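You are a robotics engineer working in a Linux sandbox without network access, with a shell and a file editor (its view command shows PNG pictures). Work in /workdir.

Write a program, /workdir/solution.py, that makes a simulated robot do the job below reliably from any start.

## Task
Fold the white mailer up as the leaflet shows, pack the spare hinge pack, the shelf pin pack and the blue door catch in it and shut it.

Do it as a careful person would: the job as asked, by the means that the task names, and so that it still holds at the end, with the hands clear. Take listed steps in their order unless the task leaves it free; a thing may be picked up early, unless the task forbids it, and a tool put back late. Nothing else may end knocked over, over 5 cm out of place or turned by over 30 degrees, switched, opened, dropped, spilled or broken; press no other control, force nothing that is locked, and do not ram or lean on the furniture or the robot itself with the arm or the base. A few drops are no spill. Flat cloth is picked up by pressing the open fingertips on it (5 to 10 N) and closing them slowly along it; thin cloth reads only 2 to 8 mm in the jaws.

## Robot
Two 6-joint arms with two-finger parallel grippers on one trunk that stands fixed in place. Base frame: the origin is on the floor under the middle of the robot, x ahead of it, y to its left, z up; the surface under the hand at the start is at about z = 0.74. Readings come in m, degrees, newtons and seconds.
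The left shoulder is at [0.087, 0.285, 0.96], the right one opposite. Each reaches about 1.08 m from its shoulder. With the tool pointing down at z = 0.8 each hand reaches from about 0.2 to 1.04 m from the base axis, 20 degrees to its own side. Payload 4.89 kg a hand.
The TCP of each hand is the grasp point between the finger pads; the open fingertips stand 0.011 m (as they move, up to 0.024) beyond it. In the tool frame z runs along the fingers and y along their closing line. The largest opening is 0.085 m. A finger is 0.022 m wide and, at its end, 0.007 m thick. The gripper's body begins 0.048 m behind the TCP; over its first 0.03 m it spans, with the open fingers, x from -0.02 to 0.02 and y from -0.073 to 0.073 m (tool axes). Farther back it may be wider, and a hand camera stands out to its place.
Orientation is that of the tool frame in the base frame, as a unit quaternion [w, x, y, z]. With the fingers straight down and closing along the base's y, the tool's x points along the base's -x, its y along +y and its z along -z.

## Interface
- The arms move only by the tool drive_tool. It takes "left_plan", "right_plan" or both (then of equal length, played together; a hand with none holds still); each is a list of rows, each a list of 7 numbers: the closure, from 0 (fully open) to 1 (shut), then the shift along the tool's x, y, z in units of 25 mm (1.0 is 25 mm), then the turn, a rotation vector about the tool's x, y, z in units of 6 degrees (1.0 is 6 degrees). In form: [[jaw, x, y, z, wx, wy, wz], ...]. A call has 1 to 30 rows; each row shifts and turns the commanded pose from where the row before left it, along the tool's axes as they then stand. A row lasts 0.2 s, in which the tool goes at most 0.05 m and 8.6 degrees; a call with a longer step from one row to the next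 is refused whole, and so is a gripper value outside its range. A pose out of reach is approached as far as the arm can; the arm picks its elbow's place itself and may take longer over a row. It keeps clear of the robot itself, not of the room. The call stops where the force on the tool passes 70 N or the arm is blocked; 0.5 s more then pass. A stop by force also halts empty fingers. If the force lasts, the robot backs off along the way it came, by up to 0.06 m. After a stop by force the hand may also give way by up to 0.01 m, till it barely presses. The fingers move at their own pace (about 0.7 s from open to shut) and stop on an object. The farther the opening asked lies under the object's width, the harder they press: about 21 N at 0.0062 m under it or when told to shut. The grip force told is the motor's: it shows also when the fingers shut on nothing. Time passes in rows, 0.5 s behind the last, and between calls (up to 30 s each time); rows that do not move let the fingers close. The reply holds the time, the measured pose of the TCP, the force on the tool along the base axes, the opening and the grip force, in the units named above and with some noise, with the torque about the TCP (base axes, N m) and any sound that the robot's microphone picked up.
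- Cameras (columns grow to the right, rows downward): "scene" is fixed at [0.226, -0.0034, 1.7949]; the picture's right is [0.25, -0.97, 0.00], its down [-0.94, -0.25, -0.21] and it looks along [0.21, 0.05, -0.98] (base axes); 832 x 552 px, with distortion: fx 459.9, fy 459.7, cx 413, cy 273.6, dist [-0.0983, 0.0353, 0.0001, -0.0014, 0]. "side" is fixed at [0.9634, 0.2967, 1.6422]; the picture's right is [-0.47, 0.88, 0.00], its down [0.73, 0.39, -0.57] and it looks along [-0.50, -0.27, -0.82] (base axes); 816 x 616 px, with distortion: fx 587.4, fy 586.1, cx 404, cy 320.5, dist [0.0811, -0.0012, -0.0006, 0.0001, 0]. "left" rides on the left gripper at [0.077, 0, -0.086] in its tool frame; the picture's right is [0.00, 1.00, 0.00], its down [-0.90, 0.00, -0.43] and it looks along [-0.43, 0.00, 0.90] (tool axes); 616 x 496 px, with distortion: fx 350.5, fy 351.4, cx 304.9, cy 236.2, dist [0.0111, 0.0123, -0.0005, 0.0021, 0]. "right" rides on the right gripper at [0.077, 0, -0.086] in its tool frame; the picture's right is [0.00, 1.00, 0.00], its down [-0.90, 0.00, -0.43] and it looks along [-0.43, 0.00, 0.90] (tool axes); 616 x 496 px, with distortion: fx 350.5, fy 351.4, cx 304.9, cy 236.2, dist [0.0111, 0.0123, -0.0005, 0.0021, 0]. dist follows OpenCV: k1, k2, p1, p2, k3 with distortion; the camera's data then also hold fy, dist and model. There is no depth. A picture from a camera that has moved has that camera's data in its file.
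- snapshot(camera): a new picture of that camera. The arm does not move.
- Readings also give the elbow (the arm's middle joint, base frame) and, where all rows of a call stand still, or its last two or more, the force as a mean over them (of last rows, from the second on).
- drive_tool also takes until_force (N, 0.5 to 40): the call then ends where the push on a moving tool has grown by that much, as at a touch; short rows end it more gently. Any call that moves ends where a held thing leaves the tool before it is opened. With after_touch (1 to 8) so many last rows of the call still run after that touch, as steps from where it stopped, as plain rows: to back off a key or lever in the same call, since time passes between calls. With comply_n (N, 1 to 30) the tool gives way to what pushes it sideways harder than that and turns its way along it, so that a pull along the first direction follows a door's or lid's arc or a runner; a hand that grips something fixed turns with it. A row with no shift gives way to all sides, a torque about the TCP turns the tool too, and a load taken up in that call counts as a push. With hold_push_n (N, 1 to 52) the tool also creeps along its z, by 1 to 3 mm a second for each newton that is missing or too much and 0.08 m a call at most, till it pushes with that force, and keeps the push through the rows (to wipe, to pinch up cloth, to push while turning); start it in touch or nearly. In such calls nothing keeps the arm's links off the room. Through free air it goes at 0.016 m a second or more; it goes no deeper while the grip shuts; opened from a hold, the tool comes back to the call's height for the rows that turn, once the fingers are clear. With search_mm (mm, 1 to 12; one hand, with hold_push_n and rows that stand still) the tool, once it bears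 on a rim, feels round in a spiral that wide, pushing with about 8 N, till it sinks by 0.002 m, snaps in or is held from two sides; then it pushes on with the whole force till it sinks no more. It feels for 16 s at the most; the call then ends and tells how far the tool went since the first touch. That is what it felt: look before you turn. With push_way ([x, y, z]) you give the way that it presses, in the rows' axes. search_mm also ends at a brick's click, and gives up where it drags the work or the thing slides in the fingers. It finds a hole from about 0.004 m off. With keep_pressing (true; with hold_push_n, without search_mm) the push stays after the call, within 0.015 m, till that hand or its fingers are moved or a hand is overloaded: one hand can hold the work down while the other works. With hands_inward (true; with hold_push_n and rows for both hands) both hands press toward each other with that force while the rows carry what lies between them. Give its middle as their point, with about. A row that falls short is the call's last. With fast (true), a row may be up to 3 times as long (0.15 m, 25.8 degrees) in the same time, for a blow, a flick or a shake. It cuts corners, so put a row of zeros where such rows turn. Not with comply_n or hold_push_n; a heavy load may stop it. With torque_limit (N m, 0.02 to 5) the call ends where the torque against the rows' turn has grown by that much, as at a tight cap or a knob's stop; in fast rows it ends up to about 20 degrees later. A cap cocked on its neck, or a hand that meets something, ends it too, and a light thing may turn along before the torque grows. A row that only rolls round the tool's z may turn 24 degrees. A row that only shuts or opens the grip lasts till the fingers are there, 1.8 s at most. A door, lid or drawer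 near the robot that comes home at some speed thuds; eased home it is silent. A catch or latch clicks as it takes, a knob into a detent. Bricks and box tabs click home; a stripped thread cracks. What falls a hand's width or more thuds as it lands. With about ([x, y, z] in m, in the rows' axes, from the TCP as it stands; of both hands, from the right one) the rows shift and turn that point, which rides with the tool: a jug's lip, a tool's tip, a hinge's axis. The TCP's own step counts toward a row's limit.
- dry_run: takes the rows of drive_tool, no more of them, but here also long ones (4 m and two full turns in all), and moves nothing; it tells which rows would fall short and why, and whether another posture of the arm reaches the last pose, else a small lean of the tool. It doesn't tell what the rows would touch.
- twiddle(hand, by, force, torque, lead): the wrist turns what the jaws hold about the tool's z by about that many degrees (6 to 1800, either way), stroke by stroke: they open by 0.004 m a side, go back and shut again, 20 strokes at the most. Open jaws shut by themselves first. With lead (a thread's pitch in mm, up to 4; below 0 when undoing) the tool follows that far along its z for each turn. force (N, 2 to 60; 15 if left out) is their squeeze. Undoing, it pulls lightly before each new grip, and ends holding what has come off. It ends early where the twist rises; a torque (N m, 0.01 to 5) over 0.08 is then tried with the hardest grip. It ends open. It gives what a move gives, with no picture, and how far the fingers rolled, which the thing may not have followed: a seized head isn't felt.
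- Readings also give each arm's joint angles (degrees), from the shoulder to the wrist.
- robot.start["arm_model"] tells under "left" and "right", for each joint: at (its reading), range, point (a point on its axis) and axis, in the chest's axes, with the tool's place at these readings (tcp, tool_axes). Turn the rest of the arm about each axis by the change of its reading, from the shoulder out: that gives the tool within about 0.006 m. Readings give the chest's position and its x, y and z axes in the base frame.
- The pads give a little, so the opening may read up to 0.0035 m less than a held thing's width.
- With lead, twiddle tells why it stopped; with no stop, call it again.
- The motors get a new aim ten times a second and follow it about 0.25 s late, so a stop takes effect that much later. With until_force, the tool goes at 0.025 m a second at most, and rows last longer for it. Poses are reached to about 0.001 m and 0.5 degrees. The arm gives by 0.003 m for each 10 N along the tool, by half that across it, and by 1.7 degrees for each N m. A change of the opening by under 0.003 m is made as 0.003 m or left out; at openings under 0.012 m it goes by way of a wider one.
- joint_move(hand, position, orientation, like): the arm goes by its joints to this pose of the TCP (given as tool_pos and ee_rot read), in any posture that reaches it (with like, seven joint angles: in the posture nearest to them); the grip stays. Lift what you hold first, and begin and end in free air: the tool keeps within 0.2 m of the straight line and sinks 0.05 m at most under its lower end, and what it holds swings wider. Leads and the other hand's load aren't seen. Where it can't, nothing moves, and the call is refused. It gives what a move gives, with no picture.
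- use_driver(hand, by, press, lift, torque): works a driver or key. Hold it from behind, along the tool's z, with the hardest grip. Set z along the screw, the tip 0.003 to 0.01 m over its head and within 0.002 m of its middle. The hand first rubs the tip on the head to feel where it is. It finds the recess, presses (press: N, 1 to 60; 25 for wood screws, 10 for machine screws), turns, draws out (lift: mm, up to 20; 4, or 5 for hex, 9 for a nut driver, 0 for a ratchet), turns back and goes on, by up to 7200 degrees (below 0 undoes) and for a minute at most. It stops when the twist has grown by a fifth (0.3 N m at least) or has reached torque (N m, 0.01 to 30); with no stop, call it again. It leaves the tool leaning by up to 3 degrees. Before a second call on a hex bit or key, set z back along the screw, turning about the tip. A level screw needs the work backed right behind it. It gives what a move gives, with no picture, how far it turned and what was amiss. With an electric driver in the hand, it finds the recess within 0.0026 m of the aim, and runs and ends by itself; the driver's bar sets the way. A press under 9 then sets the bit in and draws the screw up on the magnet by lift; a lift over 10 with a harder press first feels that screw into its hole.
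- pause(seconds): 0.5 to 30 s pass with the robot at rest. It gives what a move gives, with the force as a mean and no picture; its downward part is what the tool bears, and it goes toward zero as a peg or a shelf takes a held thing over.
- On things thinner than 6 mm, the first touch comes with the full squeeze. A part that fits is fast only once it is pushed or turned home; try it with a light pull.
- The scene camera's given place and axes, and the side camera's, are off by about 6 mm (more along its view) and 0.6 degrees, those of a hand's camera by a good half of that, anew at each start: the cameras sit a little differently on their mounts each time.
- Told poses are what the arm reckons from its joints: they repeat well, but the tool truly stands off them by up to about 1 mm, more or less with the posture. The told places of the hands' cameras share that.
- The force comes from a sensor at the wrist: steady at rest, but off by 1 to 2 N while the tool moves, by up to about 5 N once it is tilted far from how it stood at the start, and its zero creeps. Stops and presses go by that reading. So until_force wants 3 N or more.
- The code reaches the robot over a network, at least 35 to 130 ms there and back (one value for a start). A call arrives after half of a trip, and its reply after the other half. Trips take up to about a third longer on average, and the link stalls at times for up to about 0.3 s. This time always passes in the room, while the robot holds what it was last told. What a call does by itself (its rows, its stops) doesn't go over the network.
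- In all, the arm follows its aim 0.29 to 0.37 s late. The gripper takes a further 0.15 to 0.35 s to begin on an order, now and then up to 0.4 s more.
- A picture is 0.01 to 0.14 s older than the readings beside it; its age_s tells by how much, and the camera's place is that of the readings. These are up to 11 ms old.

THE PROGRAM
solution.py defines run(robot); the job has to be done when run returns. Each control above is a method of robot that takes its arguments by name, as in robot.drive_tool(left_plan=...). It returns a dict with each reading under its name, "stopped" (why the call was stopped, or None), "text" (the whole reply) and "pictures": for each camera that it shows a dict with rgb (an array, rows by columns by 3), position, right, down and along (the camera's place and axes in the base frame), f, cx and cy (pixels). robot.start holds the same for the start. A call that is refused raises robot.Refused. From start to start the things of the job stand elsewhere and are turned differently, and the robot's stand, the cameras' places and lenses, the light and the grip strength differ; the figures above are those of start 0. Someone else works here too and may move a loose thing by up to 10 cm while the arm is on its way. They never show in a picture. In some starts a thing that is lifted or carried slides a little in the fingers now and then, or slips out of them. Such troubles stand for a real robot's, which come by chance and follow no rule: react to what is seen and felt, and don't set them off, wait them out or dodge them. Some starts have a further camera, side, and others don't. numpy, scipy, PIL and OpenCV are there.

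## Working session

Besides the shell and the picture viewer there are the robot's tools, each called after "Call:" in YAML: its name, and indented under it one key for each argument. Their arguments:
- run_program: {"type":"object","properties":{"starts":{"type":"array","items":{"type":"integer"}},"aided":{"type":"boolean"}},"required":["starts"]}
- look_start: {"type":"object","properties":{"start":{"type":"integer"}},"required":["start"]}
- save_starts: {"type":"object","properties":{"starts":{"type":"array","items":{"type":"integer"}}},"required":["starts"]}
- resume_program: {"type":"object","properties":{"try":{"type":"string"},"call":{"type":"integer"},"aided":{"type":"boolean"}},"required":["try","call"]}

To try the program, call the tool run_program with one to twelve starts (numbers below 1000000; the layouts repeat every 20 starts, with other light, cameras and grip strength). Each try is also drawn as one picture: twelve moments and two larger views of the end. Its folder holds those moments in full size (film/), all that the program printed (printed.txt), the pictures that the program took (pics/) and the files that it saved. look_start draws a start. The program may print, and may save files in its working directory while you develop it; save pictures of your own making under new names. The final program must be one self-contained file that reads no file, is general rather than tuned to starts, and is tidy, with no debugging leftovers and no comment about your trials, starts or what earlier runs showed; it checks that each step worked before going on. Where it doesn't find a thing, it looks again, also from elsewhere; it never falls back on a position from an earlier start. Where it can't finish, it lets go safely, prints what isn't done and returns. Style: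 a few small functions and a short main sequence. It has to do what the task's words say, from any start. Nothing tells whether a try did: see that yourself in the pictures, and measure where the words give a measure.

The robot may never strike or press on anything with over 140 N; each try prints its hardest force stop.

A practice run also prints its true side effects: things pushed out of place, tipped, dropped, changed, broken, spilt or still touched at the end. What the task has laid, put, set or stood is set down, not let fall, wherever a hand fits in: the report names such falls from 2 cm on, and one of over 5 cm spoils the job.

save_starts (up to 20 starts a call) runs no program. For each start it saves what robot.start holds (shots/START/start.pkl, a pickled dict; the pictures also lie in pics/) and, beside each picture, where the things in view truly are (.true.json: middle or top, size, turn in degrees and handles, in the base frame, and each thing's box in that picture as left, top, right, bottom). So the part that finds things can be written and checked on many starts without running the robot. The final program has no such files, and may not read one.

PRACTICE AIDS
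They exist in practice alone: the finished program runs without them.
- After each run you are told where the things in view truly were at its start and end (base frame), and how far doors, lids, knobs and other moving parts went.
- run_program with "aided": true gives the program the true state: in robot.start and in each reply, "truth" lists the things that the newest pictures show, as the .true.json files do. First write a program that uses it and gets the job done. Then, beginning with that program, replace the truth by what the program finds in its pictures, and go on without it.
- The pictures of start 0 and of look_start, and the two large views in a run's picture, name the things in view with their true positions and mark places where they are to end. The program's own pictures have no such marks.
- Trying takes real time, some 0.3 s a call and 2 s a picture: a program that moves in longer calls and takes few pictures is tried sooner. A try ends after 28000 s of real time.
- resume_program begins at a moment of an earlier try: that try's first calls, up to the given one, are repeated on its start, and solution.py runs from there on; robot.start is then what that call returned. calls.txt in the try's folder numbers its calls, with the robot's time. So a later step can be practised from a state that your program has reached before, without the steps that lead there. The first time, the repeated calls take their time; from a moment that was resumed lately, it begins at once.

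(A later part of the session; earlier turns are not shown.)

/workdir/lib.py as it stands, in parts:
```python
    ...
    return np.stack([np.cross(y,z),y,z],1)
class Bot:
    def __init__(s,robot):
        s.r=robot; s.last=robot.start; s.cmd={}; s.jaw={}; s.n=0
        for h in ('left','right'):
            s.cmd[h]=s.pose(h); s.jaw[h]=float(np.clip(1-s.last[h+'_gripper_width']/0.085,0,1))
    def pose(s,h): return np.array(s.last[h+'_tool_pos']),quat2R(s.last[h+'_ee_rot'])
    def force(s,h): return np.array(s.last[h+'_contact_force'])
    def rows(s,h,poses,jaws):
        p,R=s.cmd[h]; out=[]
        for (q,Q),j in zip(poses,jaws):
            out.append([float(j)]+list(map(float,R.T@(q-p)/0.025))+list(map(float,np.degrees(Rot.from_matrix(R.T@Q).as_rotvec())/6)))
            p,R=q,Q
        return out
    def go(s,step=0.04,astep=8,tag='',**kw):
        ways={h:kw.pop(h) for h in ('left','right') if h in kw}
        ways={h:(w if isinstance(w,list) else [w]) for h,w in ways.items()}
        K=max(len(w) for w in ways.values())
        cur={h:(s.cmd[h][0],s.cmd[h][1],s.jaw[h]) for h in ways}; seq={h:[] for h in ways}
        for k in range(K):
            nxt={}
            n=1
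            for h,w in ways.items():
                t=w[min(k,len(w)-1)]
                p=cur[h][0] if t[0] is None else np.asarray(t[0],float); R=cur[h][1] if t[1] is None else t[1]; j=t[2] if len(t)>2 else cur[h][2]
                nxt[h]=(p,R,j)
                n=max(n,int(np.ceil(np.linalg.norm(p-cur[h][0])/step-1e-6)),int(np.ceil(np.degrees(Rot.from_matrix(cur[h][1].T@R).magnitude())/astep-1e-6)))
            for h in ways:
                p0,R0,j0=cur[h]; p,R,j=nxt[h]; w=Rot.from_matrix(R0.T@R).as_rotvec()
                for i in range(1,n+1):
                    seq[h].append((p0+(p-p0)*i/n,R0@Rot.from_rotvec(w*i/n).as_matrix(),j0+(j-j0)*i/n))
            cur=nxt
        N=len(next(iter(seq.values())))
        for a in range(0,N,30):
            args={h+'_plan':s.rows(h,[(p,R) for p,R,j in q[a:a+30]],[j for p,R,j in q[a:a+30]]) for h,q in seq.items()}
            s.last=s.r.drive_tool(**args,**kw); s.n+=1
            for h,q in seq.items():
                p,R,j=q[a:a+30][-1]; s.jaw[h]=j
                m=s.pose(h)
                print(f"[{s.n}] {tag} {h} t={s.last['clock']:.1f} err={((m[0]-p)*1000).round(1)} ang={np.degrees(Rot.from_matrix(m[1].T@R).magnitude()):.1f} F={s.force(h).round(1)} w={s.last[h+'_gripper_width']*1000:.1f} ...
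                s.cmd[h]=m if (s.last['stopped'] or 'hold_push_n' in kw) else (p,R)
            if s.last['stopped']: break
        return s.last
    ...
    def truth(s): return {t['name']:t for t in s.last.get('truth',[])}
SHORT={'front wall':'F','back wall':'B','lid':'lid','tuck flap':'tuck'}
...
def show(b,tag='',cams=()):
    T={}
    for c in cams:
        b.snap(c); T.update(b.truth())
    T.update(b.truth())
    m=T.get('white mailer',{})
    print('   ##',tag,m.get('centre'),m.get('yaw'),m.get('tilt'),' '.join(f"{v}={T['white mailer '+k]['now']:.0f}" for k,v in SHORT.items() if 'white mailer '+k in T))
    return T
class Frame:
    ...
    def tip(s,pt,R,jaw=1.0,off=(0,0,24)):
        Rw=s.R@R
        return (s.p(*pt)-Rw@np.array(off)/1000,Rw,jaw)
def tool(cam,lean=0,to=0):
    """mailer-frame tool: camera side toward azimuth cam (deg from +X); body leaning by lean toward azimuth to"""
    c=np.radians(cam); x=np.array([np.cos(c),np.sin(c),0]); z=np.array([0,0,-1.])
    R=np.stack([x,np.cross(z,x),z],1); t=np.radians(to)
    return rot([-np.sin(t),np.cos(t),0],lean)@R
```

Call:
resume_program:
  try: "003_start0"
  call: 20
  aided: true

```text
start 0: the program ran to its end; ended at 36 s after 11 calls; force stops 0; side effects: spares box is still touched; picture: runs/004_start0/film.png
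truly, at the start (base frame, m): white mailer middle [0.435, 0.068, 0.741], turned -96.0 degrees; spare hinge pack middle [0.367, 0.415, 0.75], turned -146.0 degrees; white mailer inside top [0.439, 0.068, 0.743], turned -96.0 degrees; shelf pin pack middle [0.624, -0.235, 0.749], turned 66.0 degrees; blue door catch middle [0.368, -0.217, 0.748], turned 28.0 degrees; white mailer right lid wing middle [0.619, -0.071, 0.741], turned to 0.0 degrees (shut 90.0, open 0.0); white mailer right back ear middle [0.519, -0.075, 0.741], turned to 0.0 degrees (shut 90.0, open 0.0); white mailer left lid wing middle [0.642, 0.169, 0.741], turned to 0.0 degrees (shut 90.0, open 0.0); white mailer left back ear middle [0.545, 0.193, 0.741], turned to 0.0 degrees (shut 90.0, open 0.0); white mailer left inner wall middle [0.456, 0.276, 0.741], turned to 0.0 degrees (shut 90.0, open 0.0); top tray middle [0.55, 0.64, 0.755], turned -90.0 degrees; white mailer right inner wall middle [0.415, -0.14, 0.741], turned to 0.0 degrees (shut 90.0, open 0.0); white mailer right wall top middle [0.418, -0.106, 0.741], turned to 0.0 degrees (shut 90.0, open 0.0); white mailer left wall top middle [0.452, 0.242, 0.741], turned to 0.0 degrees (shut 90.0, open 0.0); mailer leaflet middle [0.88, 0.112, 0.873], turned -89.0 degrees; white mailer right outer wall middle [0.422, -0.071, 0.741], turned to 0.0 degrees (shut 90.0, open 0.0)
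truly, at the end (base frame, m): white mailer middle [0.436, 0.068, 0.741], turned -96.0 degrees; spare hinge pack middle [0.367, 0.415, 0.75], turned -146.0 degrees; white mailer inside top [0.439, 0.068, 0.743], turned -96.0 degrees; shelf pin pack middle [0.624, -0.235, 0.749], turned 66.0 degrees; blue door catch middle [0.368, -0.217, 0.748], turned 28.0 degrees; white mailer right inner wall middle [0.415, -0.14, 0.742], turned to 0.0 degrees (shut 90.0, open 0.0); white mailer front wall middle [0.338, 0.078, 0.741], turned to 0.0 degrees (shut 90.0, open 0.0); white mailer back wall middle [0.533, 0.059, 0.741], turned to 0.0 degrees (shut 90.0, open 0.0); white mailer left outer wall middle [0.449, 0.207, 0.741], turned to 0.0 degrees (shut 90.0, open 0.0); white mailer right wall top middle [0.419, -0.106, 0.742], turned to -0.0 degrees (shut 90.0, open 0.0); white mailer right outer wall middle [0.422, -0.071, 0.742], turned to 0.0 degrees (shut 90.0, open 0.0); white mailer left front ear middle [0.352, 0.212, 0.741], turned to 0.0 degrees (shut 90.0, open 0.0); white mailer left back ear middle [0.545, 0.193, 0.741], turned to 0.0 degrees (shut 90.0, open 0.0); white mailer left wall top middle [0.453, 0.242, 0.741], turned to -0.0 degrees (shut 90.0, open 0.0); white mailer right front ear middle [0.326, -0.057, 0.741], turned to 0.0 degrees (shut 90.0, open 0.0); white mailer right back ear middle [0.519, -0.075, 0.741], turned to 0.0 degrees (shut 90.0, open 0.0)
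truly, parts that move: white mailer right lid wing turns from 90 (shut) to 0 (open) degrees: 0 at the start, 0 to 0 on the way, 0 at the end; white mailer right back ear turns from 90 (shut) to 0 (open) degrees: 0 at the start, 0 to 0 on the way, 0 at the end; white mailer left lid wing turns from 90 (shut) to 0 (open) degrees: 0 at the start, 0 to 0 on the way, 0 at the end; white mailer left back ear turns from 90 (shut) to 0 (open) degrees: 0 at the start, 0 to 0 on the way, 0 at the end; white mailer left inner wall turns from 90 (shut) to 0 (open) degrees: 0 at the start, 0 to 0 on the way, 0 at the end; white mailer right inner wall turns from 90 (shut) to 0 (open) degrees: 0 at the start, 0 to 0 on the way, 0 at the end; white mailer right wall top turns from 90 (shut) to 0 (open) degrees: 0 at the start, 0 to 0 on the way, -0 at the end; white mailer left wall top turns from 90 (shut) to 0 (open) degrees: 0 at the start, 0 to 0 on the way, -0 at the end
[1]  right t=23.1 err=[-0.3  0.   2. ] ang=0.5 F=[-1.  -1.4  7.5] w=0.0 
   ##  [0.436, 0.068, 0.741] -96.0 0 F=0 B=0 Lfe=0 Lbe=0 Low=0 Lwt=-0 Rfe=0 Rbe=0 Row=0 Rwt=-0 Riw=0
[2]  right t=24.0 err=[ 0.  -0.5  2.2] ang=0.5 F=[-0.8 -3.7  6. ] w=0.0 
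   ##  [0.436, 0.068, 0.741] -96.0 0 F=0 B=0 Lfe=0 Lbe=0 Low=0 Lwt=-0 Rfe=0 Rbe=0 Row=0 Rwt=-0 Riw=0
[3]  right t=24.9 err=[-0.3  0.5  0.2] ang=0.4 F=[0.4 0.1 0.6] w=0.0 
   ##  [0.436, 0.068, 0.741] -96.0 0 F=0 B=0 Lfe=0 Lbe=0 Low=0 Lwt=-0 Rfe=0 Rbe=0 Row=0 Rwt=-0 Riw=0
[4]  right t=25.8 err=[-0.6  0.3 -0. ] ang=0.4 F=[ 0.  -0.5 -0.3] w=0.0 
   ##  [0.436, 0.068, 0.741] -96.0 0 F=0 B=0 Lfe=0 Lbe=0 Low=0 Lwt=-0 Rfe=0 Rbe=0 Row=0 Rwt=-0 Riw=0
[5]  right t=27.0 err=[-0.6 -0.1 -0.4] ang=0.4 F=[ 0.1 -0.2 -0.1] w=0.0 
   ##  [0.436, 0.068, 0.741] -96.0 0 F=0 B=0 Lfe=0 Lbe=0 Low=0 Lwt=-0 Rfe=0 Rbe=0 Row=0 Rwt=-0 Riw=0
[6]  right t=28.1 err=[ 0.   0.7 -0.1] ang=0.4 F=[-0.2 -0.2 -0.8] w=0.0 
   ##  [0.436, 0.068, 0.741] -96.0 0 F=0 B=0 Lfe=0 Lbe=0 Low=0 Lwt=-0 Rfe=0 Rbe=0 Row=0 Rwt=-0 Riw=0
[7]  right t=29.2 err=[-0.8  0.3 -0.4] ang=0.5 F=[-0.1 -0.2  0. ] w=0.0 
   ##  [0.436, 0.068, 0.741] -96.0 0 F=0 B=0 Lfe=0 Lbe=0 Low=0 Lwt=-0 Rfe=0 Rbe=0 Row=0 Rwt=-0 Riw=0
[8]  right t=30.5 err=[-0.2  0.3 -0.2] ang=0.4 F=[ 0.3 -0.5 -0.2] w=0.0 
   ##  [0.436, 0.068, 0.741] -96.0 0 F=0 B=0 Lfe=0 Lbe=0 Low=0 Lwt=-0 Rfe=0 Rbe=0 Row=0 Rwt=-0 Riw=0
[9]  right t=31.9 err=[-0.7 -0.2 -0.2] ang=0.4 F=[ 0.   0.  -0.5] w=0.0 
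   ##  [0.436, 0.068, 0.741] -96.0 0 F=0 B=0 Lfe=0 Lbe=0 Low=0 Lwt=-0 Rfe=0 Rbe=0 Row=0 Rwt=-0 Riw=0
[10]  right t=33.8 err=[-0.5  0.5 -0.5] ang=0.4 F=[-0.3  0.  -0.2] w=0.0 
   ##  [0.436, 0.068, 0.741] -96.0 0 F=0 B=0 Lfe=0 Lbe=0 Low=0 Lwt=-0 Rfe=0 Rbe=0 Row=0 Rwt=-0 Riw=0
[11]  right t=35.7 err=[-0.5  0.6 -0.8] ang=0.4 F=[-0.1  0.1 -0.3] w=0.0 
   ##  [0.436, 0.068, 0.741] -96.0 0 F=0 B=0 Lfe=0 Lbe=0 Low=0 Lwt=-0 Rfe=0 Rbe=0 Row=0 Rwt=-0 Riw=0
89.71710658073425
```

```bash
cd /workdir; cat $(ls -d runs/* | tail -1)/printed.txt
```

```text
[1]  right t=23.1 err=[-0.3  0.   2. ] ang=0.5 F=[-1.  -1.4  7.5] w=0.0 
   ##  [0.436, 0.068, 0.741] -96.0 0 F=0 B=0 Lfe=0 Lbe=0 Low=0 Lwt=-0 Rfe=0 Rbe=0 Row=0 Rwt=-0 Riw=0
[2]  right t=24.0 err=[ 0.  -0.5  2.2] ang=0.5 F=[-0.8 -3.7  6. ] w=0.0 
   ##  [0.436, 0.068, 0.741] -96.0 0 F=0 B=0 Lfe=0 Lbe=0 Low=0 Lwt=-0 Rfe=0 Rbe=0 Row=0 Rwt=-0 Riw=0
[3]  right t=24.9 err=[-0.3  0.5  0.2] ang=0.4 F=[0.4 0.1 0.6] w=0.0 
   ##  [0.436, 0.068, 0.741] -96.0 0 F=0 B=0 Lfe=0 Lbe=0 Low=0 Lwt=-0 Rfe=0 Rbe=0 Row=0 Rwt=-0 Riw=0
[4]  right t=25.8 err=[-0.6  0.3 -0. ] ang=0.4 F=[ 0.  -0.5 -0.3] w=0.0 
   ##  [0.436, 0.068, 0.741] -96.0 0 F=0 B=0 Lfe=0 Lbe=0 Low=0 Lwt=-0 Rfe=0 Rbe=0 Row=0 Rwt=-0 Riw=0
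[5]  right t=27.0 err=[-0.6 -0.1 -0.4] ang=0.4 F=[ 0.1 -0.2 -0.1] w=0.0 
   ##  [0.436, 0.068, 0.741] -96.0 0 F=0 B=0 Lfe=0 Lbe=0 Low=0 Lwt=-0 Rfe=0 Rbe=0 Row=0 Rwt=-0 Riw=0
[6]  right t=28.1 err=[ 0.   0.7 -0.1] ang=0.4 F=[-0.2 -0.2 -0.8] w=0.0 
   ##  [0.436, 0.068, 0.741] -96.0 0 F=0 B=0 Lfe=0 Lbe=0 Low=0 Lwt=-0 Rfe=0 Rbe=0 Row=0 Rwt=-0 Riw=0
[7]  right t=29.2 err=[-0.8  0.3 -0.4] ang=0.5 F=[-0.1 -0.2  0. ] w=0.0 
   ##  [0.436, 0.068, 0.741] -96.0 0 F=0 B=0 Lfe=0 Lbe=0 Low=0 Lwt=-0 Rfe=0 Rbe=0 Row=0 Rwt=-0 Riw=0
[8]  right t=30.5 err=[-0.2  0.3 -0.2] ang=0.4 F=[ 0.3 -0.5 -0.2] w=0.0 
   ##  [0.436, 0.068, 0.741] -96.0 0 F=0 B=0 Lfe=0 Lbe=0 Low=0 Lwt=-0 Rfe=0 Rbe=0 Row=0 Rwt=-0 Riw=0
[9]  right t=31.9 err=[-0.7 -0.2 -0.2] ang=0.4 F=[ 0.   0.  -0.5] w=0.0 
   ##  [0.436, 0.068, 0.741] -96.0 0 F=0 B=0 Lfe=0 Lbe=0 Low=0 Lwt=-0 Rfe=0 Rbe=0 Row=0 Rwt=-0 Riw=0
[10]  right t=33.8 err=[-0.5  0.5 -0.5] ang=0.4 F=[-0.3  0.  -0.2] w=0.0 
   ##  [0.436, 0.068, 0.741] -96.0 0 F=0 B=0 Lfe=0 Lbe=0 Low=0 Lwt=-0 Rfe=0 Rbe=0 Row=0 Rwt=-0 Riw=0
[11]  right t=35.7 err=[-0.5  0.6 -0.8] ang=0.4 F=[-0.1  0.1 -0.3] w=0.0 
   ##  [0.436, 0.068, 0.741] -96.0 0 F=0 B=0 Lfe=0 Lbe=0 Low=0 Lwt=-0 Rfe=0 Rbe=0 Row=0 Rwt=-0 Riw=0
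89.71710658073425
```

```bash
cd /workdir; which gcc g++ cc clang tcc; python3 -c "import numba" ; python3 - <<'E'
s=open('lib.py').read()
s=s.replace('''print(f"[{s.n}] {tag} {h} t={s.last['clock']:.1f} err={((m[0]-p)*1000).round(1)} ang={np.degrees(Rot.from_matrix(m[1].T@R).magnitude()):.1f} F={s.force(h).round(1)} w={s.last[h+'_gripper_width']*1000:.1f} {'' if not s.last['stopped'] else 'STOP '+s.last['stopped'][:70]}")''',
'''log(f"[{s.n}] {tag} {h[0]} t={s.last['clock']:.1f} e={np.linalg.norm(m[0]-p)*1000:.1f} a={np.degrees(Rot.from_matrix(m[1].T@R).magnitude()):.1f} F={' '.join('%.1f'%v for v in s.M.R.T@s.force(h))} w={s.last[h+'_gripper_width']*1000:.0f} {'' if not s.last['stopped'] else 'STOP '+s.last['stopped'][:70]}")''')
s=s.replace("    print('   ##',tag","    log('   ##',tag").replace("for k,v in SHORT.items() if 'white mailer '+k in T)","for k,v in SHORT.items() if 'white mailer '+k in T and abs(T['white mailer '+k]['now'])>0.6)")
s=s.replace("class Bot:","def log(*a):\n    with open('log.txt','a') as f: print(*a,file=f)\nclass Bot:").replace("s.n=0","s.n=0; s.M=Frame(0,0,0)")
open('lib.py','w').write(s)
E
cat > lg <<'E'
#!/bin/bash
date; d=$(ls -d /workdir/runs/* | tail -${1:-1} | head -1); echo $d; cat $d/log.txt
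E
chmod +x lg
cat > solution.py <<'E'
import sys,os,time
sys.path.insert(0,'/workdir')
from lib import *
def run(robot):
    b=Bot(robot); t0=time.time()
    M=b.M=Frame(0.435,0.068,-95.6)
    RL=tool(-90,30,180); RR=tool(0)
    for x in (248,246):
        b.go(right=M.tip((x,0,0.5),RR)); show(b)
    for a in (1,3,7,15,25,40):
        L=127
        b.go(right=M.tip((246-L*(1-np.cos(np.radians(a))),0,0.5+L*np.sin(np.radians(a))),RR),step=0.006); show(b)
    log(time.time()-t0)
E
```

```text
which: no gcc in (/usr/local/sbin:/usr/local/bin:/usr/sbin:/usr/bin:/sbin:/bin)
which: no g++ in (/usr/local/sbin:/usr/local/bin:/usr/sbin:/usr/bin:/sbin:/bin)
which: no cc in (/usr/local/sbin:/usr/local/bin:/usr/sbin:/usr/bin:/sbin:/bin)
which: no clang in (/usr/local/sbin:/usr/local/bin:/usr/sbin:/usr/bin:/sbin:/bin)
which: no tcc in (/usr/local/sbin:/usr/local/bin:/usr/sbin:/usr/bin:/sbin:/bin)
Traceback (most recent call last):
  File "<string>", line 1, in <module>
    import numba
ModuleNotFoundError: No module named 'numba'
```

Call:
resume_program:
  try: "003_start0"
  call: 18
  aided: true

```text
start 0: the program ran to its end; ended at 29 s after 8 calls; force stops 0; side effects: spares box is still touched; picture: runs/005_start0/film.png
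truly, at the start (base frame, m): white mailer middle [0.435, 0.068, 0.741], turned -96.0 degrees; spare hinge pack middle [0.367, 0.415, 0.75], turned -146.0 degrees; white mailer inside top [0.439, 0.068, 0.743], turned -96.0 degrees; shelf pin pack middle [0.624, -0.235, 0.749], turned 66.0 degrees; blue door catch middle [0.368, -0.217, 0.748], turned 28.0 degrees; white mailer right lid wing middle [0.619, -0.071, 0.741], turned to 0.0 degrees (shut 90.0, open 0.0); white mailer right back ear middle [0.519, -0.075, 0.741], turned to 0.0 degrees (shut 90.0, open 0.0); white mailer left lid wing middle [0.642, 0.169, 0.741], turned to 0.0 degrees (shut 90.0, open 0.0); white mailer left back ear middle [0.545, 0.193, 0.741], turned to 0.0 degrees (shut 90.0, open 0.0); white mailer left inner wall middle [0.456, 0.276, 0.741], turned to 0.0 degrees (shut 90.0, open 0.0); top tray middle [0.55, 0.64, 0.755], turned -90.0 degrees; white mailer right inner wall middle [0.415, -0.14, 0.741], turned to 0.0 degrees (shut 90.0, open 0.0); white mailer right wall top middle [0.418, -0.106, 0.741], turned to 0.0 degrees (shut 90.0, open 0.0); white mailer left wall top middle [0.452, 0.242, 0.741], turned to 0.0 degrees (shut 90.0, open 0.0); mailer leaflet middle [0.88, 0.112, 0.873], turned -89.0 degrees; white mailer right outer wall middle [0.422, -0.071, 0.741], turned to 0.0 degrees (shut 90.0, open 0.0)
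truly, at the end (base frame, m): white mailer middle [0.436, 0.07, 0.741], turned -96.0 degrees; spare hinge pack middle [0.367, 0.415, 0.75], turned -146.0 degrees; white mailer inside top [0.44, 0.069, 0.743], turned -96.0 degrees; shelf pin pack middle [0.624, -0.235, 0.749], turned 66.0 degrees; blue door catch middle [0.368, -0.217, 0.748], turned 28.0 degrees; white mailer right inner wall middle [0.415, -0.138, 0.742], turned to -0.5 degrees (shut 90.0, open 0.0); white mailer front wall middle [0.338, 0.08, 0.742], turned to 0.0 degrees (shut 90.0, open 0.0); white mailer back wall middle [0.533, 0.06, 0.741], turned to 0.0 degrees (shut 90.0, open 0.0); white mailer left outer wall middle [0.45, 0.209, 0.742], turned to 0.0 degrees (shut 90.0, open 0.0); white mailer right wall top middle [0.418, -0.104, 0.742], turned to -0.5 degrees (shut 90.0, open 0.0); white mailer right outer wall middle [0.422, -0.069, 0.742], turned to 0.5 degrees (shut 90.0, open 0.0); white mailer left front ear middle [0.353, 0.214, 0.742], turned to 0.0 degrees (shut 90.0, open 0.0); white mailer left back ear middle [0.545, 0.194, 0.742], turned to 0.0 degrees (shut 90.0, open 0.0); white mailer left wall top middle [0.453, 0.244, 0.742], turned to -0.0 degrees (shut 90.0, open 0.0); white mailer right front ear middle [0.326, -0.055, 0.742], turned to 0.0 degrees (shut 90.0, open 0.0); white mailer right back ear middle [0.518, -0.074, 0.742], turned to 0.0 degrees (shut 90.0, open 0.0)
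truly, parts that move: white mailer right lid wing turns from 90 (shut) to 0 (open) degrees: 0 at the start, 0 to 0 on the way, 0 at the end; white mailer right back ear turns from 90 (shut) to 0 (open) degrees: 0 at the start, 0 to 0 on the way, 0 at the end; white mailer left lid wing turns from 90 (shut) to 0 (open) degrees: 0 at the start, 0 to 0 on the way, 0 at the end; white mailer left back ear turns from 90 (shut) to 0 (open) degrees: 0 at the start, 0 to 0 on the way, 0 at the end; white mailer left inner wall turns from 90 (shut) to 0 (open) degrees: 0 at the start, 0 to 0 on the way, 0 at the end; white mailer right inner wall turns from 90 (shut) to 0 (open) degrees: 0 at the start, -0.5 to 7.7 on the way, -0.5 at the end; white mailer right wall top turns from 90 (shut) to 0 (open) degrees: 0 at the start, -0.5 to 8.2 on the way, -0.5 at the end; white mailer left wall top turns from 90 (shut) to 0 (open) degrees: 0 at the start, 0 to 0 on the way, -0 at the end
```

```bash
/workdir/lg
```

```text
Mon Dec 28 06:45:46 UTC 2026
/workdir/runs/005_start0
[1]  r t=20.5 e=1.2 a=0.4 F=5.3 1.2 -0.4 w=0 
   ##  [0.436, 0.069, 0.741] -96.0 0 
[2]  r t=21.4 e=2.1 a=0.4 F=7.9 0.8 0.1 w=0 
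   ##  [0.436, 0.07, 0.741] -96.0 0 
[3]  r t=22.3 e=2.2 a=0.4 F=7.7 0.4 -0.8 w=0 
   ##  [0.436, 0.07, 0.741] -96.0 0 
[4]  r t=23.2 e=1.9 a=0.4 F=7.6 -0.5 -0.4 w=0 
   ##  [0.436, 0.07, 0.741] -96.0 0 Row=1 Rwt=2 Riw=1
[5]  r t=24.3 e=1.7 a=0.4 F=7.0 -0.7 0.2 w=0 
   ##  [0.436, 0.07, 0.741] -96.0 0 Row=2 Rwt=5 Riw=4
[6]  r t=25.6 e=1.4 a=0.3 F=4.8 -0.1 0.2 w=0 
   ##  [0.436, 0.07, 0.741] -96.0 0 Row=7 Rwt=8 Riw=8
[7]  r t=27.1 e=0.8 a=0.5 F=-0.2 0.1 -0.2 w=0 
   ##  [0.436, 0.07, 0.741] -96.0 0 
[8]  r t=29.0 e=0.6 a=0.5 F=-0.1 -0.1 -0.2 w=0 
   ##  [0.436, 0.07, 0.741] -96.0 0 
44.64786243438721
```

```bash
cd /workdir
cat > solution.py <<'E'
import sys,os,time
sys.path.insert(0,'/workdir')
from lib import *
def run(robot):
    b=Bot(robot); t0=time.time()
    M=b.M=Frame(0.435,0.068,-95.6)
    RL=tool(-90,30,180); RR=tool(-90)
    b.go(left=[M.tip((-50,15,60),RL),M.tip((-50,15,9),RL)],right=[M.tip((50,-150,60),RR),M.tip((50,-146,0.7),RR)],step=0.048)
    show(b,'',('scene',))
    b.go(left=M.tip((-50,15,1.5),RL))
    def wall(a,pre,r=63):
        a=np.radians(a); return M.tip((50,-66.4-r*np.cos(a)-11+pre,0.7+r*np.sin(a)),RR)
    b.go(right=wall(0,3),step=0.003); show(b)
    b.go(right=[wall(a,3) for a in (5,10,15,20,25,30)]); show(b)
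    b.go(right=[wall(a,3) for a in (35,40,45,50,55)]); show(b)
    def push(a,z=45):
        a=np.radians(a); return M.tip((50,-66.4-z/np.tan(a)-11-1.5,z),RR)
    b.go(right=M.tip((50,-66.4-11-15,45),RR),step=0.008); show(b)
    b.go(right=push(90),step=0.008); show(b)
    b.go(right=M.tip((50,-140,45),RR),step=0.02); show(b)
    b.go(right=M.tip((50,-150,20),RR),step=0.02); show(b)
    b.go(right=push(120,35),step=0.015); show(b)
    b.go(right=M.tip((50,-120,35),RR),step=0.02); show(b)
    b.go(right=push(140,30),step=0.015); show(b)
    b.go(right=M.tip((50,-120,30),RR),step=0.02); show(b)
    robot.pause(seconds=3); b.last=robot.pause(seconds=0.5); show(b)
    log(time.time()-t0)
E
```

```text
(no output)
```

Call:
run_program:
  starts: [0]
  aided: true

```text
start 0: the program ran to its end; ended at 26 s after 16 calls; force stops 0; side effects: spares box is still touched; picture: runs/006_start0/film.png
truly, at the start (base frame, m): white mailer middle [0.435, 0.068, 0.741], turned -96.0 degrees; spare hinge pack middle [0.367, 0.415, 0.75], turned -146.0 degrees; white mailer inside top [0.439, 0.068, 0.743], turned -96.0 degrees; shelf pin pack middle [0.624, -0.235, 0.749], turned 66.0 degrees; blue door catch middle [0.368, -0.217, 0.748], turned 28.0 degrees; white mailer right lid wing middle [0.619, -0.071, 0.741], turned to 0.0 degrees (shut 90.0, open 0.0); white mailer right back ear middle [0.519, -0.075, 0.741], turned to 0.0 degrees (shut 90.0, open 0.0); white mailer left lid wing middle [0.642, 0.169, 0.741], turned to 0.0 degrees (shut 90.0, open 0.0); white mailer left back ear middle [0.545, 0.193, 0.741], turned to 0.0 degrees (shut 90.0, open 0.0); white mailer left inner wall middle [0.456, 0.276, 0.741], turned to 0.0 degrees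 (shut 90.0, open 0.0); top tray middle [0.55, 0.64, 0.755], turned -90.0 degrees; white mailer right inner wall middle [0.415, -0.14, 0.741], turned to 0.0 degrees (shut 90.0, open 0.0); white mailer right wall top middle [0.418, -0.106, 0.741], turned to 0.0 degrees (shut 90.0, open 0.0); white mailer left wall top middle [0.452, 0.242, 0.741], turned to 0.0 degrees (shut 90.0, open 0.0); mailer leaflet middle [0.88, 0.112, 0.873], turned -89.0 degrees; white mailer right outer wall middle [0.422, -0.071, 0.741], turned to 0.0 degrees (shut 90.0, open 0.0)
truly, at the end (base frame, m): white mailer middle [0.437, 0.068, 0.741], turned -95.0 degrees; spare hinge pack middle [0.367, 0.415, 0.75], turned -146.0 degrees; white mailer inside top [0.441, 0.068, 0.743], turned -95.0 degrees; shelf pin pack middle [0.624, -0.235, 0.749], turned 66.0 degrees; blue door catch middle [0.368, -0.217, 0.748], turned 28.0 degrees; white mailer front wall middle [0.34, 0.076, 0.742], turned to 1.1 degrees (shut 90.0, open 0.0); white mailer left outer wall middle [0.449, 0.207, 0.742], turned to 0.0 degrees (shut 90.0, open 0.0); white mailer right front ear middle [0.329, -0.058, 0.742], turned to 0.0 degrees (shut 90.0, open 0.0); white mailer back wall middle [0.535, 0.059, 0.741], turned to -0.0 degrees (shut 90.0, open 0.0); white mailer left back ear middle [0.545, 0.194, 0.742], turned to 0.0 degrees (shut 90.0, open 0.0); white mailer left wall top middle [0.452, 0.242, 0.742], turned to -0.0 degrees (shut 90.0, open 0.0); white mailer left front ear middle [0.353, 0.211, 0.742], turned to 0.0 degrees (shut 90.0, open 0.0); white mailer left inner wall middle [0.455, 0.276, 0.742], turned to -0.0 degrees (shut 90.0, open 0.0); white mailer right outer wall middle [0.425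, -0.072, 0.741], turned to -0.0 degrees (shut 90.0, open 0.0); white mailer right wall top middle [0.422, -0.106, 0.741], turned to 0.0 degrees (shut 90.0, open 0.0); white mailer lid middle [0.631, 0.051, 0.741], turned to 0.0 degrees (shut 90.0, open 0.0)
truly, parts that move: white mailer right lid wing turns from 90 (shut) to 0 (open) degrees: 0 at the start, 0 to 0 on the way, 0 at the end; white mailer right back ear turns from 90 (shut) to 0 (open) degrees: 0 at the start, 0 to 0 on the way, 0 at the end; white mailer left lid wing turns from 90 (shut) to 0 (open) degrees: 0 at the start, 0 to 0 on the way, 0 at the end; white mailer left back ear turns from 90 (shut) to 0 (open) degrees: 0 at the start, 0 to 0 on the way, 0 at the end; white mailer left inner wall turns from 90 (shut) to 0 (open) degrees: 0 at the start, 0 to 0 on the way, -0 at the end; white mailer right inner wall turns from 90 (shut) to 0 (open) degrees: 0 at the start, 0 to 0 on the way, 0 at the end; white mailer right wall top turns from 90 (shut) to 0 (open) degrees: 0 at the start, 0 to 0 on the way, 0 at the end; white mailer left wall top turns from 90 (shut) to 0 (open) degrees: 0 at the start, 0 to 0 on the way, -0 at the end
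```

```bash
/workdir/lg
```

```text
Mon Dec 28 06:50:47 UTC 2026
/workdir/runs/006_start0
[1]  l t=3.4 e=0.7 a=0.1 F=-0.3 1.6 -1.2 w=0 
[1]  r t=3.4 e=0.8 a=0.2 F=-0.4 0.1 -0.2 w=0 
   ##  [0.435, 0.068, 0.741] -96.0 0 
[3]  l t=4.3 e=2.6 a=0.2 F=-0.2 0.1 6.3 w=0 
[4]  r t=5.6 e=1.4 a=0.2 F=1.1 -2.7 0.0 w=0 
   ##  [0.436, 0.068, 0.741] -95.0 0 
[5]  r t=7.5 e=1.0 a=0.2 F=-0.1 0.3 -0.3 w=0 
   ##  [0.437, 0.068, 0.741] -95.0 0 F=1
[6]  r t=9.2 e=0.3 a=0.2 F=-0.1 -0.4 -0.4 w=0 
   ##  [0.437, 0.068, 0.741] -95.0 0 F=1
[7]  r t=10.5 e=0.7 a=0.2 F=0.0 -0.3 0.1 w=0 
   ##  [0.437, 0.068, 0.741] -95.0 0 F=1
[8]  r t=11.6 e=0.7 a=0.2 F=0.1 -0.4 -0.3 w=0 
   ##  [0.437, 0.068, 0.741] -95.0 0 F=1
[9]  r t=13.1 e=0.3 a=0.2 F=0.5 0.1 -0.1 w=0 
   ##  [0.437, 0.068, 0.741] -95.0 0 F=1
[10]  r t=14.2 e=1.0 a=0.2 F=-0.1 0.1 0.2 w=0 
   ##  [0.437, 0.068, 0.741] -95.0 0 F=1
[11]  r t=16.3 e=0.6 a=0.2 F=0.2 0.0 -0.5 w=0 
   ##  [0.437, 0.068, 0.741] -95.0 0 F=1
[12]  r t=17.8 e=0.4 a=0.2 F=-0.2 0.2 -0.2 w=0 
   ##  [0.437, 0.068, 0.741] -95.0 0 F=1
[13]  r t=19.7 e=0.8 a=0.2 F=-0.1 0.1 0.0 w=0 
   ##  [0.437, 0.068, 0.741] -95.0 0 F=1
[14]  r t=21.2 e=0.5 a=0.2 F=0.1 0.5 -0.2 w=0 
   ##  [0.437, 0.068, 0.741] -95.0 0 F=1
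   ##  [0.437, 0.068, 0.741] -95.0 0 F=1
119.22296977043152
```

```bash
cd /workdir; cat > solution.py <<'E'
import sys,os,time
sys.path.insert(0,'/workdir')
from lib import *
def run(robot):
    b=Bot(robot); t0=time.time()
    M=b.M=Frame(0.435,0.068,-95.6)
    RL=tool(90,30,140); RR=tool(-90)
    b.go(left=[M.tip((30,45,60),RL),M.tip((30,45,9),RL)],right=[M.tip((30,-150,60),RR),M.tip((30,-146,0.7),RR)],step=0.048)
    show(b,'',('scene',))
    b.go(left=M.tip((30,45,-3),RL),step=0.006)
    def wall(a,pre,r=63):
        a=np.radians(a); return M.tip((30,-66.4-r*np.cos(a)-11+pre,0.7+r*np.sin(a)),RR)
    b.go(right=wall(0,4),step=0.004); show(b)
    b.go(right=[wall(a,4) for a in (3,6,10)]); show(b)
    b.go(right=[wall(a,4) for a in (15,20,25,30)]); show(b)
    b.go(right=[wall(a,4) for a in (35,40,45,50,55)]); show(b)
    if b.truth()['white mailer front wall']['now']<30: return
    def push(a,z=45):
        a=np.radians(a); return M.tip((30,-66.4-z/np.tan(a)-11-1.5,z),RR)
    b.go(right=M.tip((30,-66.4-11-15,45),RR),step=0.008); show(b)
    b.go(right=push(90),step=0.008); show(b)
    b.go(right=[M.tip((30,-140,45),RR),M.tip((30,-150,20),RR)],step=0.03); show(b)
    b.go(right=push(120,35),step=0.015); show(b)
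    b.go(right=M.tip((30,-130,35),RR),step=0.03); show(b)
    b.go(right=push(140,30),step=0.015); show(b)
    b.go(right=M.tip((30,-120,30),RR),step=0.03); show(b)
    b.last=robot.pause(seconds=2); show(b)
    log(time.time()-t0)
E
grep -m1 -o 'the commanded pose now.*' runs/003_start0/printed.txt
```

```text
the commanded pose now lies on the row's line, as far along as the tool got
```

Call:
run_program:
  starts: [0]
  aided: true

```text
start 0: the program ran to its end; ended at 14 s after 7 calls; force stops 0; side effects: none; picture: runs/007_start0/film.png
truly, at the start (base frame, m): white mailer middle [0.435, 0.068, 0.741], turned -96.0 degrees; spare hinge pack middle [0.367, 0.415, 0.75], turned -146.0 degrees; white mailer inside top [0.439, 0.068, 0.743], turned -96.0 degrees; shelf pin pack middle [0.624, -0.235, 0.749], turned 66.0 degrees; blue door catch middle [0.368, -0.217, 0.748], turned 28.0 degrees; white mailer right lid wing middle [0.619, -0.071, 0.741], turned to 0.0 degrees (shut 90.0, open 0.0); white mailer right back ear middle [0.519, -0.075, 0.741], turned to 0.0 degrees (shut 90.0, open 0.0); white mailer left lid wing middle [0.642, 0.169, 0.741], turned to 0.0 degrees (shut 90.0, open 0.0); white mailer left back ear middle [0.545, 0.193, 0.741], turned to 0.0 degrees (shut 90.0, open 0.0); white mailer left inner wall middle [0.456, 0.276, 0.741], turned to 0.0 degrees (shut 90.0, open 0.0); top tray middle [0.55, 0.64, 0.755], turned -90.0 degrees; white mailer right inner wall middle [0.415, -0.14, 0.741], turned to 0.0 degrees (shut 90.0, open 0.0); white mailer right wall top middle [0.418, -0.106, 0.741], turned to 0.0 degrees (shut 90.0, open 0.0); white mailer left wall top middle [0.452, 0.242, 0.741],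 turned to 0.0 degrees (shut 90.0, open 0.0); mailer leaflet middle [0.88, 0.112, 0.873], turned -89.0 degrees; white mailer right outer wall middle [0.422, -0.071, 0.741], turned to 0.0 degrees (shut 90.0, open 0.0)
truly, at the end (base frame, m): white mailer middle [0.435, 0.068, 0.741], turned -96.0 degrees; spare hinge pack middle [0.367, 0.415, 0.75], turned -146.0 degrees; white mailer inside top [0.439, 0.068, 0.743], turned -96.0 degrees; shelf pin pack middle [0.624, -0.235, 0.749], turned 66.0 degrees; blue door catch middle [0.368, -0.217, 0.748], turned 28.0 degrees; white mailer back wall middle [0.533, 0.059, 0.741], turned to -0.0 degrees (shut 90.0, open 0.0); white mailer front wall middle [0.338, 0.078, 0.741], turned to 0.0 degrees (shut 90.0, open 0.0); white mailer lid middle [0.629, 0.049, 0.741], turned to -0.0 degrees (shut 90.0, open 0.0); white mailer left back ear middle [0.545, 0.193, 0.741], turned to 0.0 degrees (shut 90.0, open 0.0); white mailer right back ear middle [0.519, -0.075, 0.741], turned to 0.0 degrees (shut 90.0, open 0.0); white mailer left outer wall middle [0.449, 0.207, 0.741], turned to 0.0 degrees (shut 90.0, open 0.0); white mailer right outer wall middle [0.422, -0.071, 0.741], turned to 0.0 degrees (shut 90.0, open 0.0); white mailer right front ear middle [0.326, -0.057, 0.741], turned to -0.0 degrees (shut 90.0, open 0.0); white mailer left lid wing middle [0.642, 0.169, 0.741], turned to 0.0 degrees (shut 90.0, open 0.0); white mailer right lid wing middle [0.619, -0.071, 0.741], turned to 0.0 degrees (shut 90.0, open 0.0); white mailer left wall top middle [0.452, 0.242, 0.741], turned to 0.0 degrees (shut 90.0, open 0.0)
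truly, parts that move: white mailer right lid wing turns from 90 (shut) to 0 (open) degrees: 0 at the start, 0 to 0 on the way, 0 at the end; white mailer right back ear turns from 90 (shut) to 0 (open) degrees: 0 at the start, 0 to 0 on the way, 0 at the end; white mailer left lid wing turns from 90 (shut) to 0 (open) degrees: 0 at the start, 0 to 0 on the way, 0 at the end; white mailer left back ear turns from 90 (shut) to 0 (open) degrees: 0 at the start, 0 to 0 on the way, 0 at the end; white mailer left inner wall turns from 90 (shut) to 0 (open) degrees: 0 at the start, 0 to 0 on the way, 0 at the end; white mailer right inner wall turns from 90 (shut) to 0 (open) degrees: 0 at the start, 0 to 0 on the way, 0 at the end; white mailer right wall top turns from 90 (shut) to 0 (open) degrees: 0 at the start, 0 to 0 on the way, 0 at the end; white mailer left wall top turns from 90 (shut) to 0 (open) degrees: 0 at the start, 0 to 0 on the way, 0 at the end
```

```bash
/workdir/lg
```

```text
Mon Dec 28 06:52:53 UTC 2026
/workdir/runs/007_start0
[1]  l t=6.2 e=67.5 a=9.7 F=-0.2 1.8 -0.5 w=4 
[1]  r t=6.2 e=72.8 a=0.6 F=-0.0 0.2 0.3 w=4 
   ##  [0.435, 0.068, 0.741] -96.0 0 
[3]  l t=8.0 e=67.8 a=9.7 F=0.0 1.7 -0.3 w=0 
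[4]  r t=9.3 e=73.0 a=0.6 F=-0.2 -0.4 -0.3 w=0 
   ##  [0.435, 0.068, 0.741] -96.0 0 
[5]  r t=10.6 e=73.1 a=0.6 F=-0.2 -0.0 -0.3 w=0 
   ##  [0.435, 0.068, 0.741] -96.0 0 
[6]  r t=12.1 e=73.6 a=0.6 F=-0.2 -0.1 -0.6 w=0 
   ##  [0.435, 0.068, 0.741] -96.0 0 
[7]  r t=13.8 e=72.9 a=0.6 F=0.0 -0.4 -0.7 w=0 
   ##  [0.435, 0.068, 0.741] -96.0 0 
```

```bash
cd /workdir; cat >> lib.py <<'E'
def dry(b,**ways):
    """ways: hand -> list of (p,R,jaw), equal length"""
    args={h+'_plan':b.rows(h,[(t[0],t[1]) for t in w],[t[2] for t in w]) for h,w in ways.items()}
    try: return b.r.dry_run(**args)
    except b.r.Refused as e: return {'text':'REFUSED '+str(e)}
E
cat > solution.py <<'E'
import sys,os,time
sys.path.insert(0,'/workdir')
from lib import *
def run(robot):
    b=Bot(robot); t0=time.time()
    M=b.M=Frame(0.435,0.068,-95.6)
    RL=tool(90,30,140); RR=tool(-90)
    r=dry(b,left=[M.tip((30,45,60),RL),M.tip((30,45,9),RL)],right=[M.tip((30,-150,60),RR),M.tip((30,-146,0.7),RR)])
    log(r, time.time()-t0)
    r=dry(b,left=[M.tip((30,45,60),RL),M.tip((30,45,9),RL)]); log(r['text'])
    r=dry(b,right=[M.tip((30,-150,60),RR),M.tip((30,-146,0.7),RR)]); log(r['text'])
    M=Frame(0.55,0,-90)
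    for name,Rl,Rr in (('vert cams front',tool(-90),tool(-90)),('vert cams out',tool(180),tool(0)),('lean30 cams front',tool(-90,30,180),tool(-90,30,0)),('lean30 cams in',tool(0,30,180),tool(180,30,0)),('lean30 cams out',tool(180,30,180),tool(0,30,0)),('lean45 cams in',tool(0,45,180),tool(180,45,0)),('lean45 front',tool(-90,45,180),tool(-90,45,0))):
        for jaw in (1.0,0.0):
            r=dry(b,left=[M.tip((-200,0,100),Rl,jaw),M.tip((0,0,100),Rl,jaw)],right=[M.tip((200,0,100),Rr,jaw),M.tip((0,0,100),Rr,jaw)]); log(name,jaw,r['text'])
    for x in (0.4,0.3,0.25,0.2):
      for lean in (0,20,40):
        M=Frame(x,0,-90)
        r=dry(b,right=[M.tip((0,0,100),tool(-90)),M.tip((0,0,0),tool(-90,lean,-90))]); log(x,lean,r['text'])
    log(time.time()-t0)
E
python3 - <<'E'
from PIL import Image
Image.open('/workdir/runs/007_start0/film.png').crop((0,600,640,1000)).save('/workdir/pics/a.png')
E
```

```text
(no output)
```

Call:
run_program:
  starts: [0]

```text
start 0: the program ran to its end; ended at 1 s after 29 calls; force stops 0; side effects: none; picture: runs/008_start0/film.png
truly, at the start (base frame, m): white mailer middle [0.435, 0.068, 0.741], turned -96.0 degrees; spare hinge pack middle [0.367, 0.415, 0.75], turned -146.0 degrees; white mailer inside top [0.439, 0.068, 0.743], turned -96.0 degrees; shelf pin pack middle [0.624, -0.235, 0.749], turned 66.0 degrees; blue door catch middle [0.368, -0.217, 0.748], turned 28.0 degrees; white mailer right lid wing middle [0.619, -0.071, 0.741], turned to 0.0 degrees (shut 90.0, open 0.0); white mailer right back ear middle [0.519, -0.075, 0.741], turned to 0.0 degrees (shut 90.0, open 0.0); white mailer left lid wing middle [0.642, 0.169, 0.741], turned to 0.0 degrees (shut 90.0, open 0.0); white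 mailer left back ear middle [0.545, 0.193, 0.741], turned to 0.0 degrees (shut 90.0, open 0.0); white mailer left inner wall middle [0.456, 0.276, 0.741], turned to 0.0 degrees (shut 90.0, open 0.0); top tray middle [0.55, 0.64, 0.755], turned -90.0 degrees; white mailer right inner wall middle [0.415, -0.14, 0.741], turned to 0.0 degrees (shut 90.0, open 0.0); white mailer right wall top middle [0.418, -0.106, 0.741], turned to 0.0 degrees (shut 90.0, open 0.0); white mailer left wall top middle [0.452, 0.242, 0.741], turned to 0.0 degrees (shut 90.0, open 0.0); mailer leaflet middle [0.88, 0.112, 0.873], turned -89.0 degrees; white mailer right outer wall middle [0.422, -0.071, 0.741], turned to 0.0 degrees (shut 90.0, open 0.0)
truly, at the end (base frame, m): white mailer middle [0.435, 0.068, 0.741], turned -96.0 degrees; spare hinge pack middle [0.367, 0.415, 0.75], turned -146.0 degrees; white mailer inside top [0.439, 0.068, 0.743], turned -96.0 degrees; shelf pin pack middle [0.624, -0.235, 0.749], turned 66.0 degrees; blue door catch middle [0.368, -0.217, 0.748], turned 28.0 degrees; white mailer right lid wing middle [0.619, -0.071, 0.741], turned to 0.0 degrees (shut 90.0, open 0.0); white mailer right back ear middle [0.519, -0.075, 0.741], turned to 0.0 degrees (shut 90.0, open 0.0); white mailer left lid wing middle [0.642, 0.169, 0.741], turned to 0.0 degrees (shut 90.0, open 0.0); white mailer left back ear middle [0.545, 0.193, 0.741], turned to 0.0 degrees (shut 90.0, open 0.0); white mailer left inner wall middle [0.456, 0.276, 0.741], turned to 0.0 degrees (shut 90.0, open 0.0); top tray middle [0.55, 0.64, 0.755], turned -90.0 degrees; white mailer right inner wall middle [0.415, -0.14, 0.741], turned to 0.0 degrees (shut 90.0, open 0.0); white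 mailer right wall top middle [0.418, -0.106, 0.741], turned to 0.0 degrees (shut 90.0, open 0.0); white mailer left wall top middle [0.452, 0.242, 0.741], turned to 0.0 degrees (shut 90.0, open 0.0); mailer leaflet middle [0.88, 0.112, 0.873], turned -89.0 degrees; white mailer right outer wall middle [0.422, -0.071, 0.741], turned to 0.0 degrees (shut 90.0, open 0.0)
truly, parts that move: white mailer right lid wing turns from 90 (shut) to 0 (open) degrees: 0 at the start, 0 to 0 on the way, 0 at the end; white mailer right back ear turns from 90 (shut) to 0 (open) degrees: 0 at the start, 0 to 0 on the way, 0 at the end; white mailer left lid wing turns from 90 (shut) to 0 (open) degrees: 0 at the start, 0 to 0 on the way, 0 at the end; white mailer left back ear turns from 90 (shut) to 0 (open) degrees: 0 at the start, 0 to 0 on the way, 0 at the end; white mailer left inner wall turns from 90 (shut) to 0 (open) degrees: 0 at the start, 0 to 0 on the way, 0 at the end; white mailer right inner wall turns from 90 (shut) to 0 (open) degrees: 0 at the start, 0 to 0 on the way, 0 at the end; white mailer right wall top turns from 90 (shut) to 0 (open) degrees: 0 at the start, 0 to 0 on the way, 0 at the end; white mailer left wall top turns from 90 (shut) to 0 (open) degrees: 0 at the start, 0 to 0 on the way, 0 at the end
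```

```bash
/workdir/lg | cut -c1-420
```

```text
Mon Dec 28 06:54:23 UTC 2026
/workdir/runs/008_start0
{'stopped': None, 'text': 'left hand would fall short: row 1, 2 (row 1: joint 6 at its end (1 is at the shoulder); short by 0.026 m and 9.0 degrees; another posture of the arm reaches the last pose)', 'left hand would fall short': 'row 1, 2 (row 1: joint 6 at its end (1 is at the shoulder); short by 0.026 m and 9.0 degrees; another posture of the arm reaches the last pose)', 'pictures': {}} 0.4725186824798584
left hand would fall short: row 1, 2 (row 1: joint 6 at its end (1 is at the shoulder); short by 0.026 m and 9.0 degrees; another posture of the arm reaches the last pose)
every row is in reach
vert cams front 1.0 left hand would fall short: row 2 (row 2: the arm would meet the other arm; short by 0.042 m and 0.0 degrees; another posture of the arm reaches the last pose)
right hand would fall short: row 2 (row 2: the arm would meet the other arm; short by 0.04 m and 0.0 degrees; another posture of the arm reaches the last pose)
vert cams front 0.0 left hand would fall short: row 2 (row 2: the arm would meet the other arm; short by 0.042 m and 0.0 degrees; another posture of the arm reaches the last pose)
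right hand would fall short: row 2 (row 2: the arm would meet the other arm; short by 0.04 m and 0.0 degrees; another posture of the arm reaches the last pose)
vert cams out 1.0 left hand would fall short: row 2 (row 2: the arm would meet the other arm; short by 0.042 m and 0.0 degrees; another posture of the arm reaches the last pose)
right hand would fall short: row 2 (row 2: the arm would meet the other arm; short by 0.04 m and 0.0 degrees; another posture of the arm reaches the last pose)
vert cams out 0.0 left hand would fall short: row 2 (row 2: the arm would meet the other arm; short by 0.042 m and 0.0 degrees; another posture of the arm reaches the last pose)
right hand would fall short: row 2 (row 2: the arm would meet the other arm; short by 0.04 m and 0.0 degrees; another posture of the arm reaches the last pose)
lean30 cams front 1.0 every row is in reach
lean30 cams front 0.0 every row is in reach
lean30 cams in 1.0 every row is in reach
lean30 cams in 0.0 every row is in reach
lean30 cams out 1.0 every row is in reach
lean30 cams out 0.0 every row is in reach
lean45 cams in 1.0 every row is in reach
lean45 cams in 0.0 every row is in reach
lean45 front 1.0 every row is in reach
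lean45 front 0.0 every row is in reach
0.4 0 every row is in reach
0.4 20 every row is in reach
0.4 40 every row is in reach
0.3 0 every row is in reach
0.3 20 every row is in reach
0.3 40 right hand would fall short: row 2 (row 2: the arm would meet the robot's body; short by 0.017 m and 7.0 degrees; no clear posture reaches the last pose from here; it does with the tool turned by [0.0, 15.0, 0.0] degrees about the base axes)
0.25 0 every row is in reach
0.25 20 every row is in reach
0.25 40 right hand would fall short: row 2 (row 2: the arm would meet the robot's body; short by 0.02 m and 8.0 degrees; no clear posture reaches the last pose from here; it does with the tool turned by [0.0, 30.0, 0.0] degrees about the base axes)
0.2 0 every row is in reach
0.2 20 every row is in reach
0.2 40 right hand would fall short: row 2 (row 2: the arm would meet the robot's body; short by 0.024 m and 9.0 degrees; no clear posture reaches the last pose from here)
10.13881254196167
```

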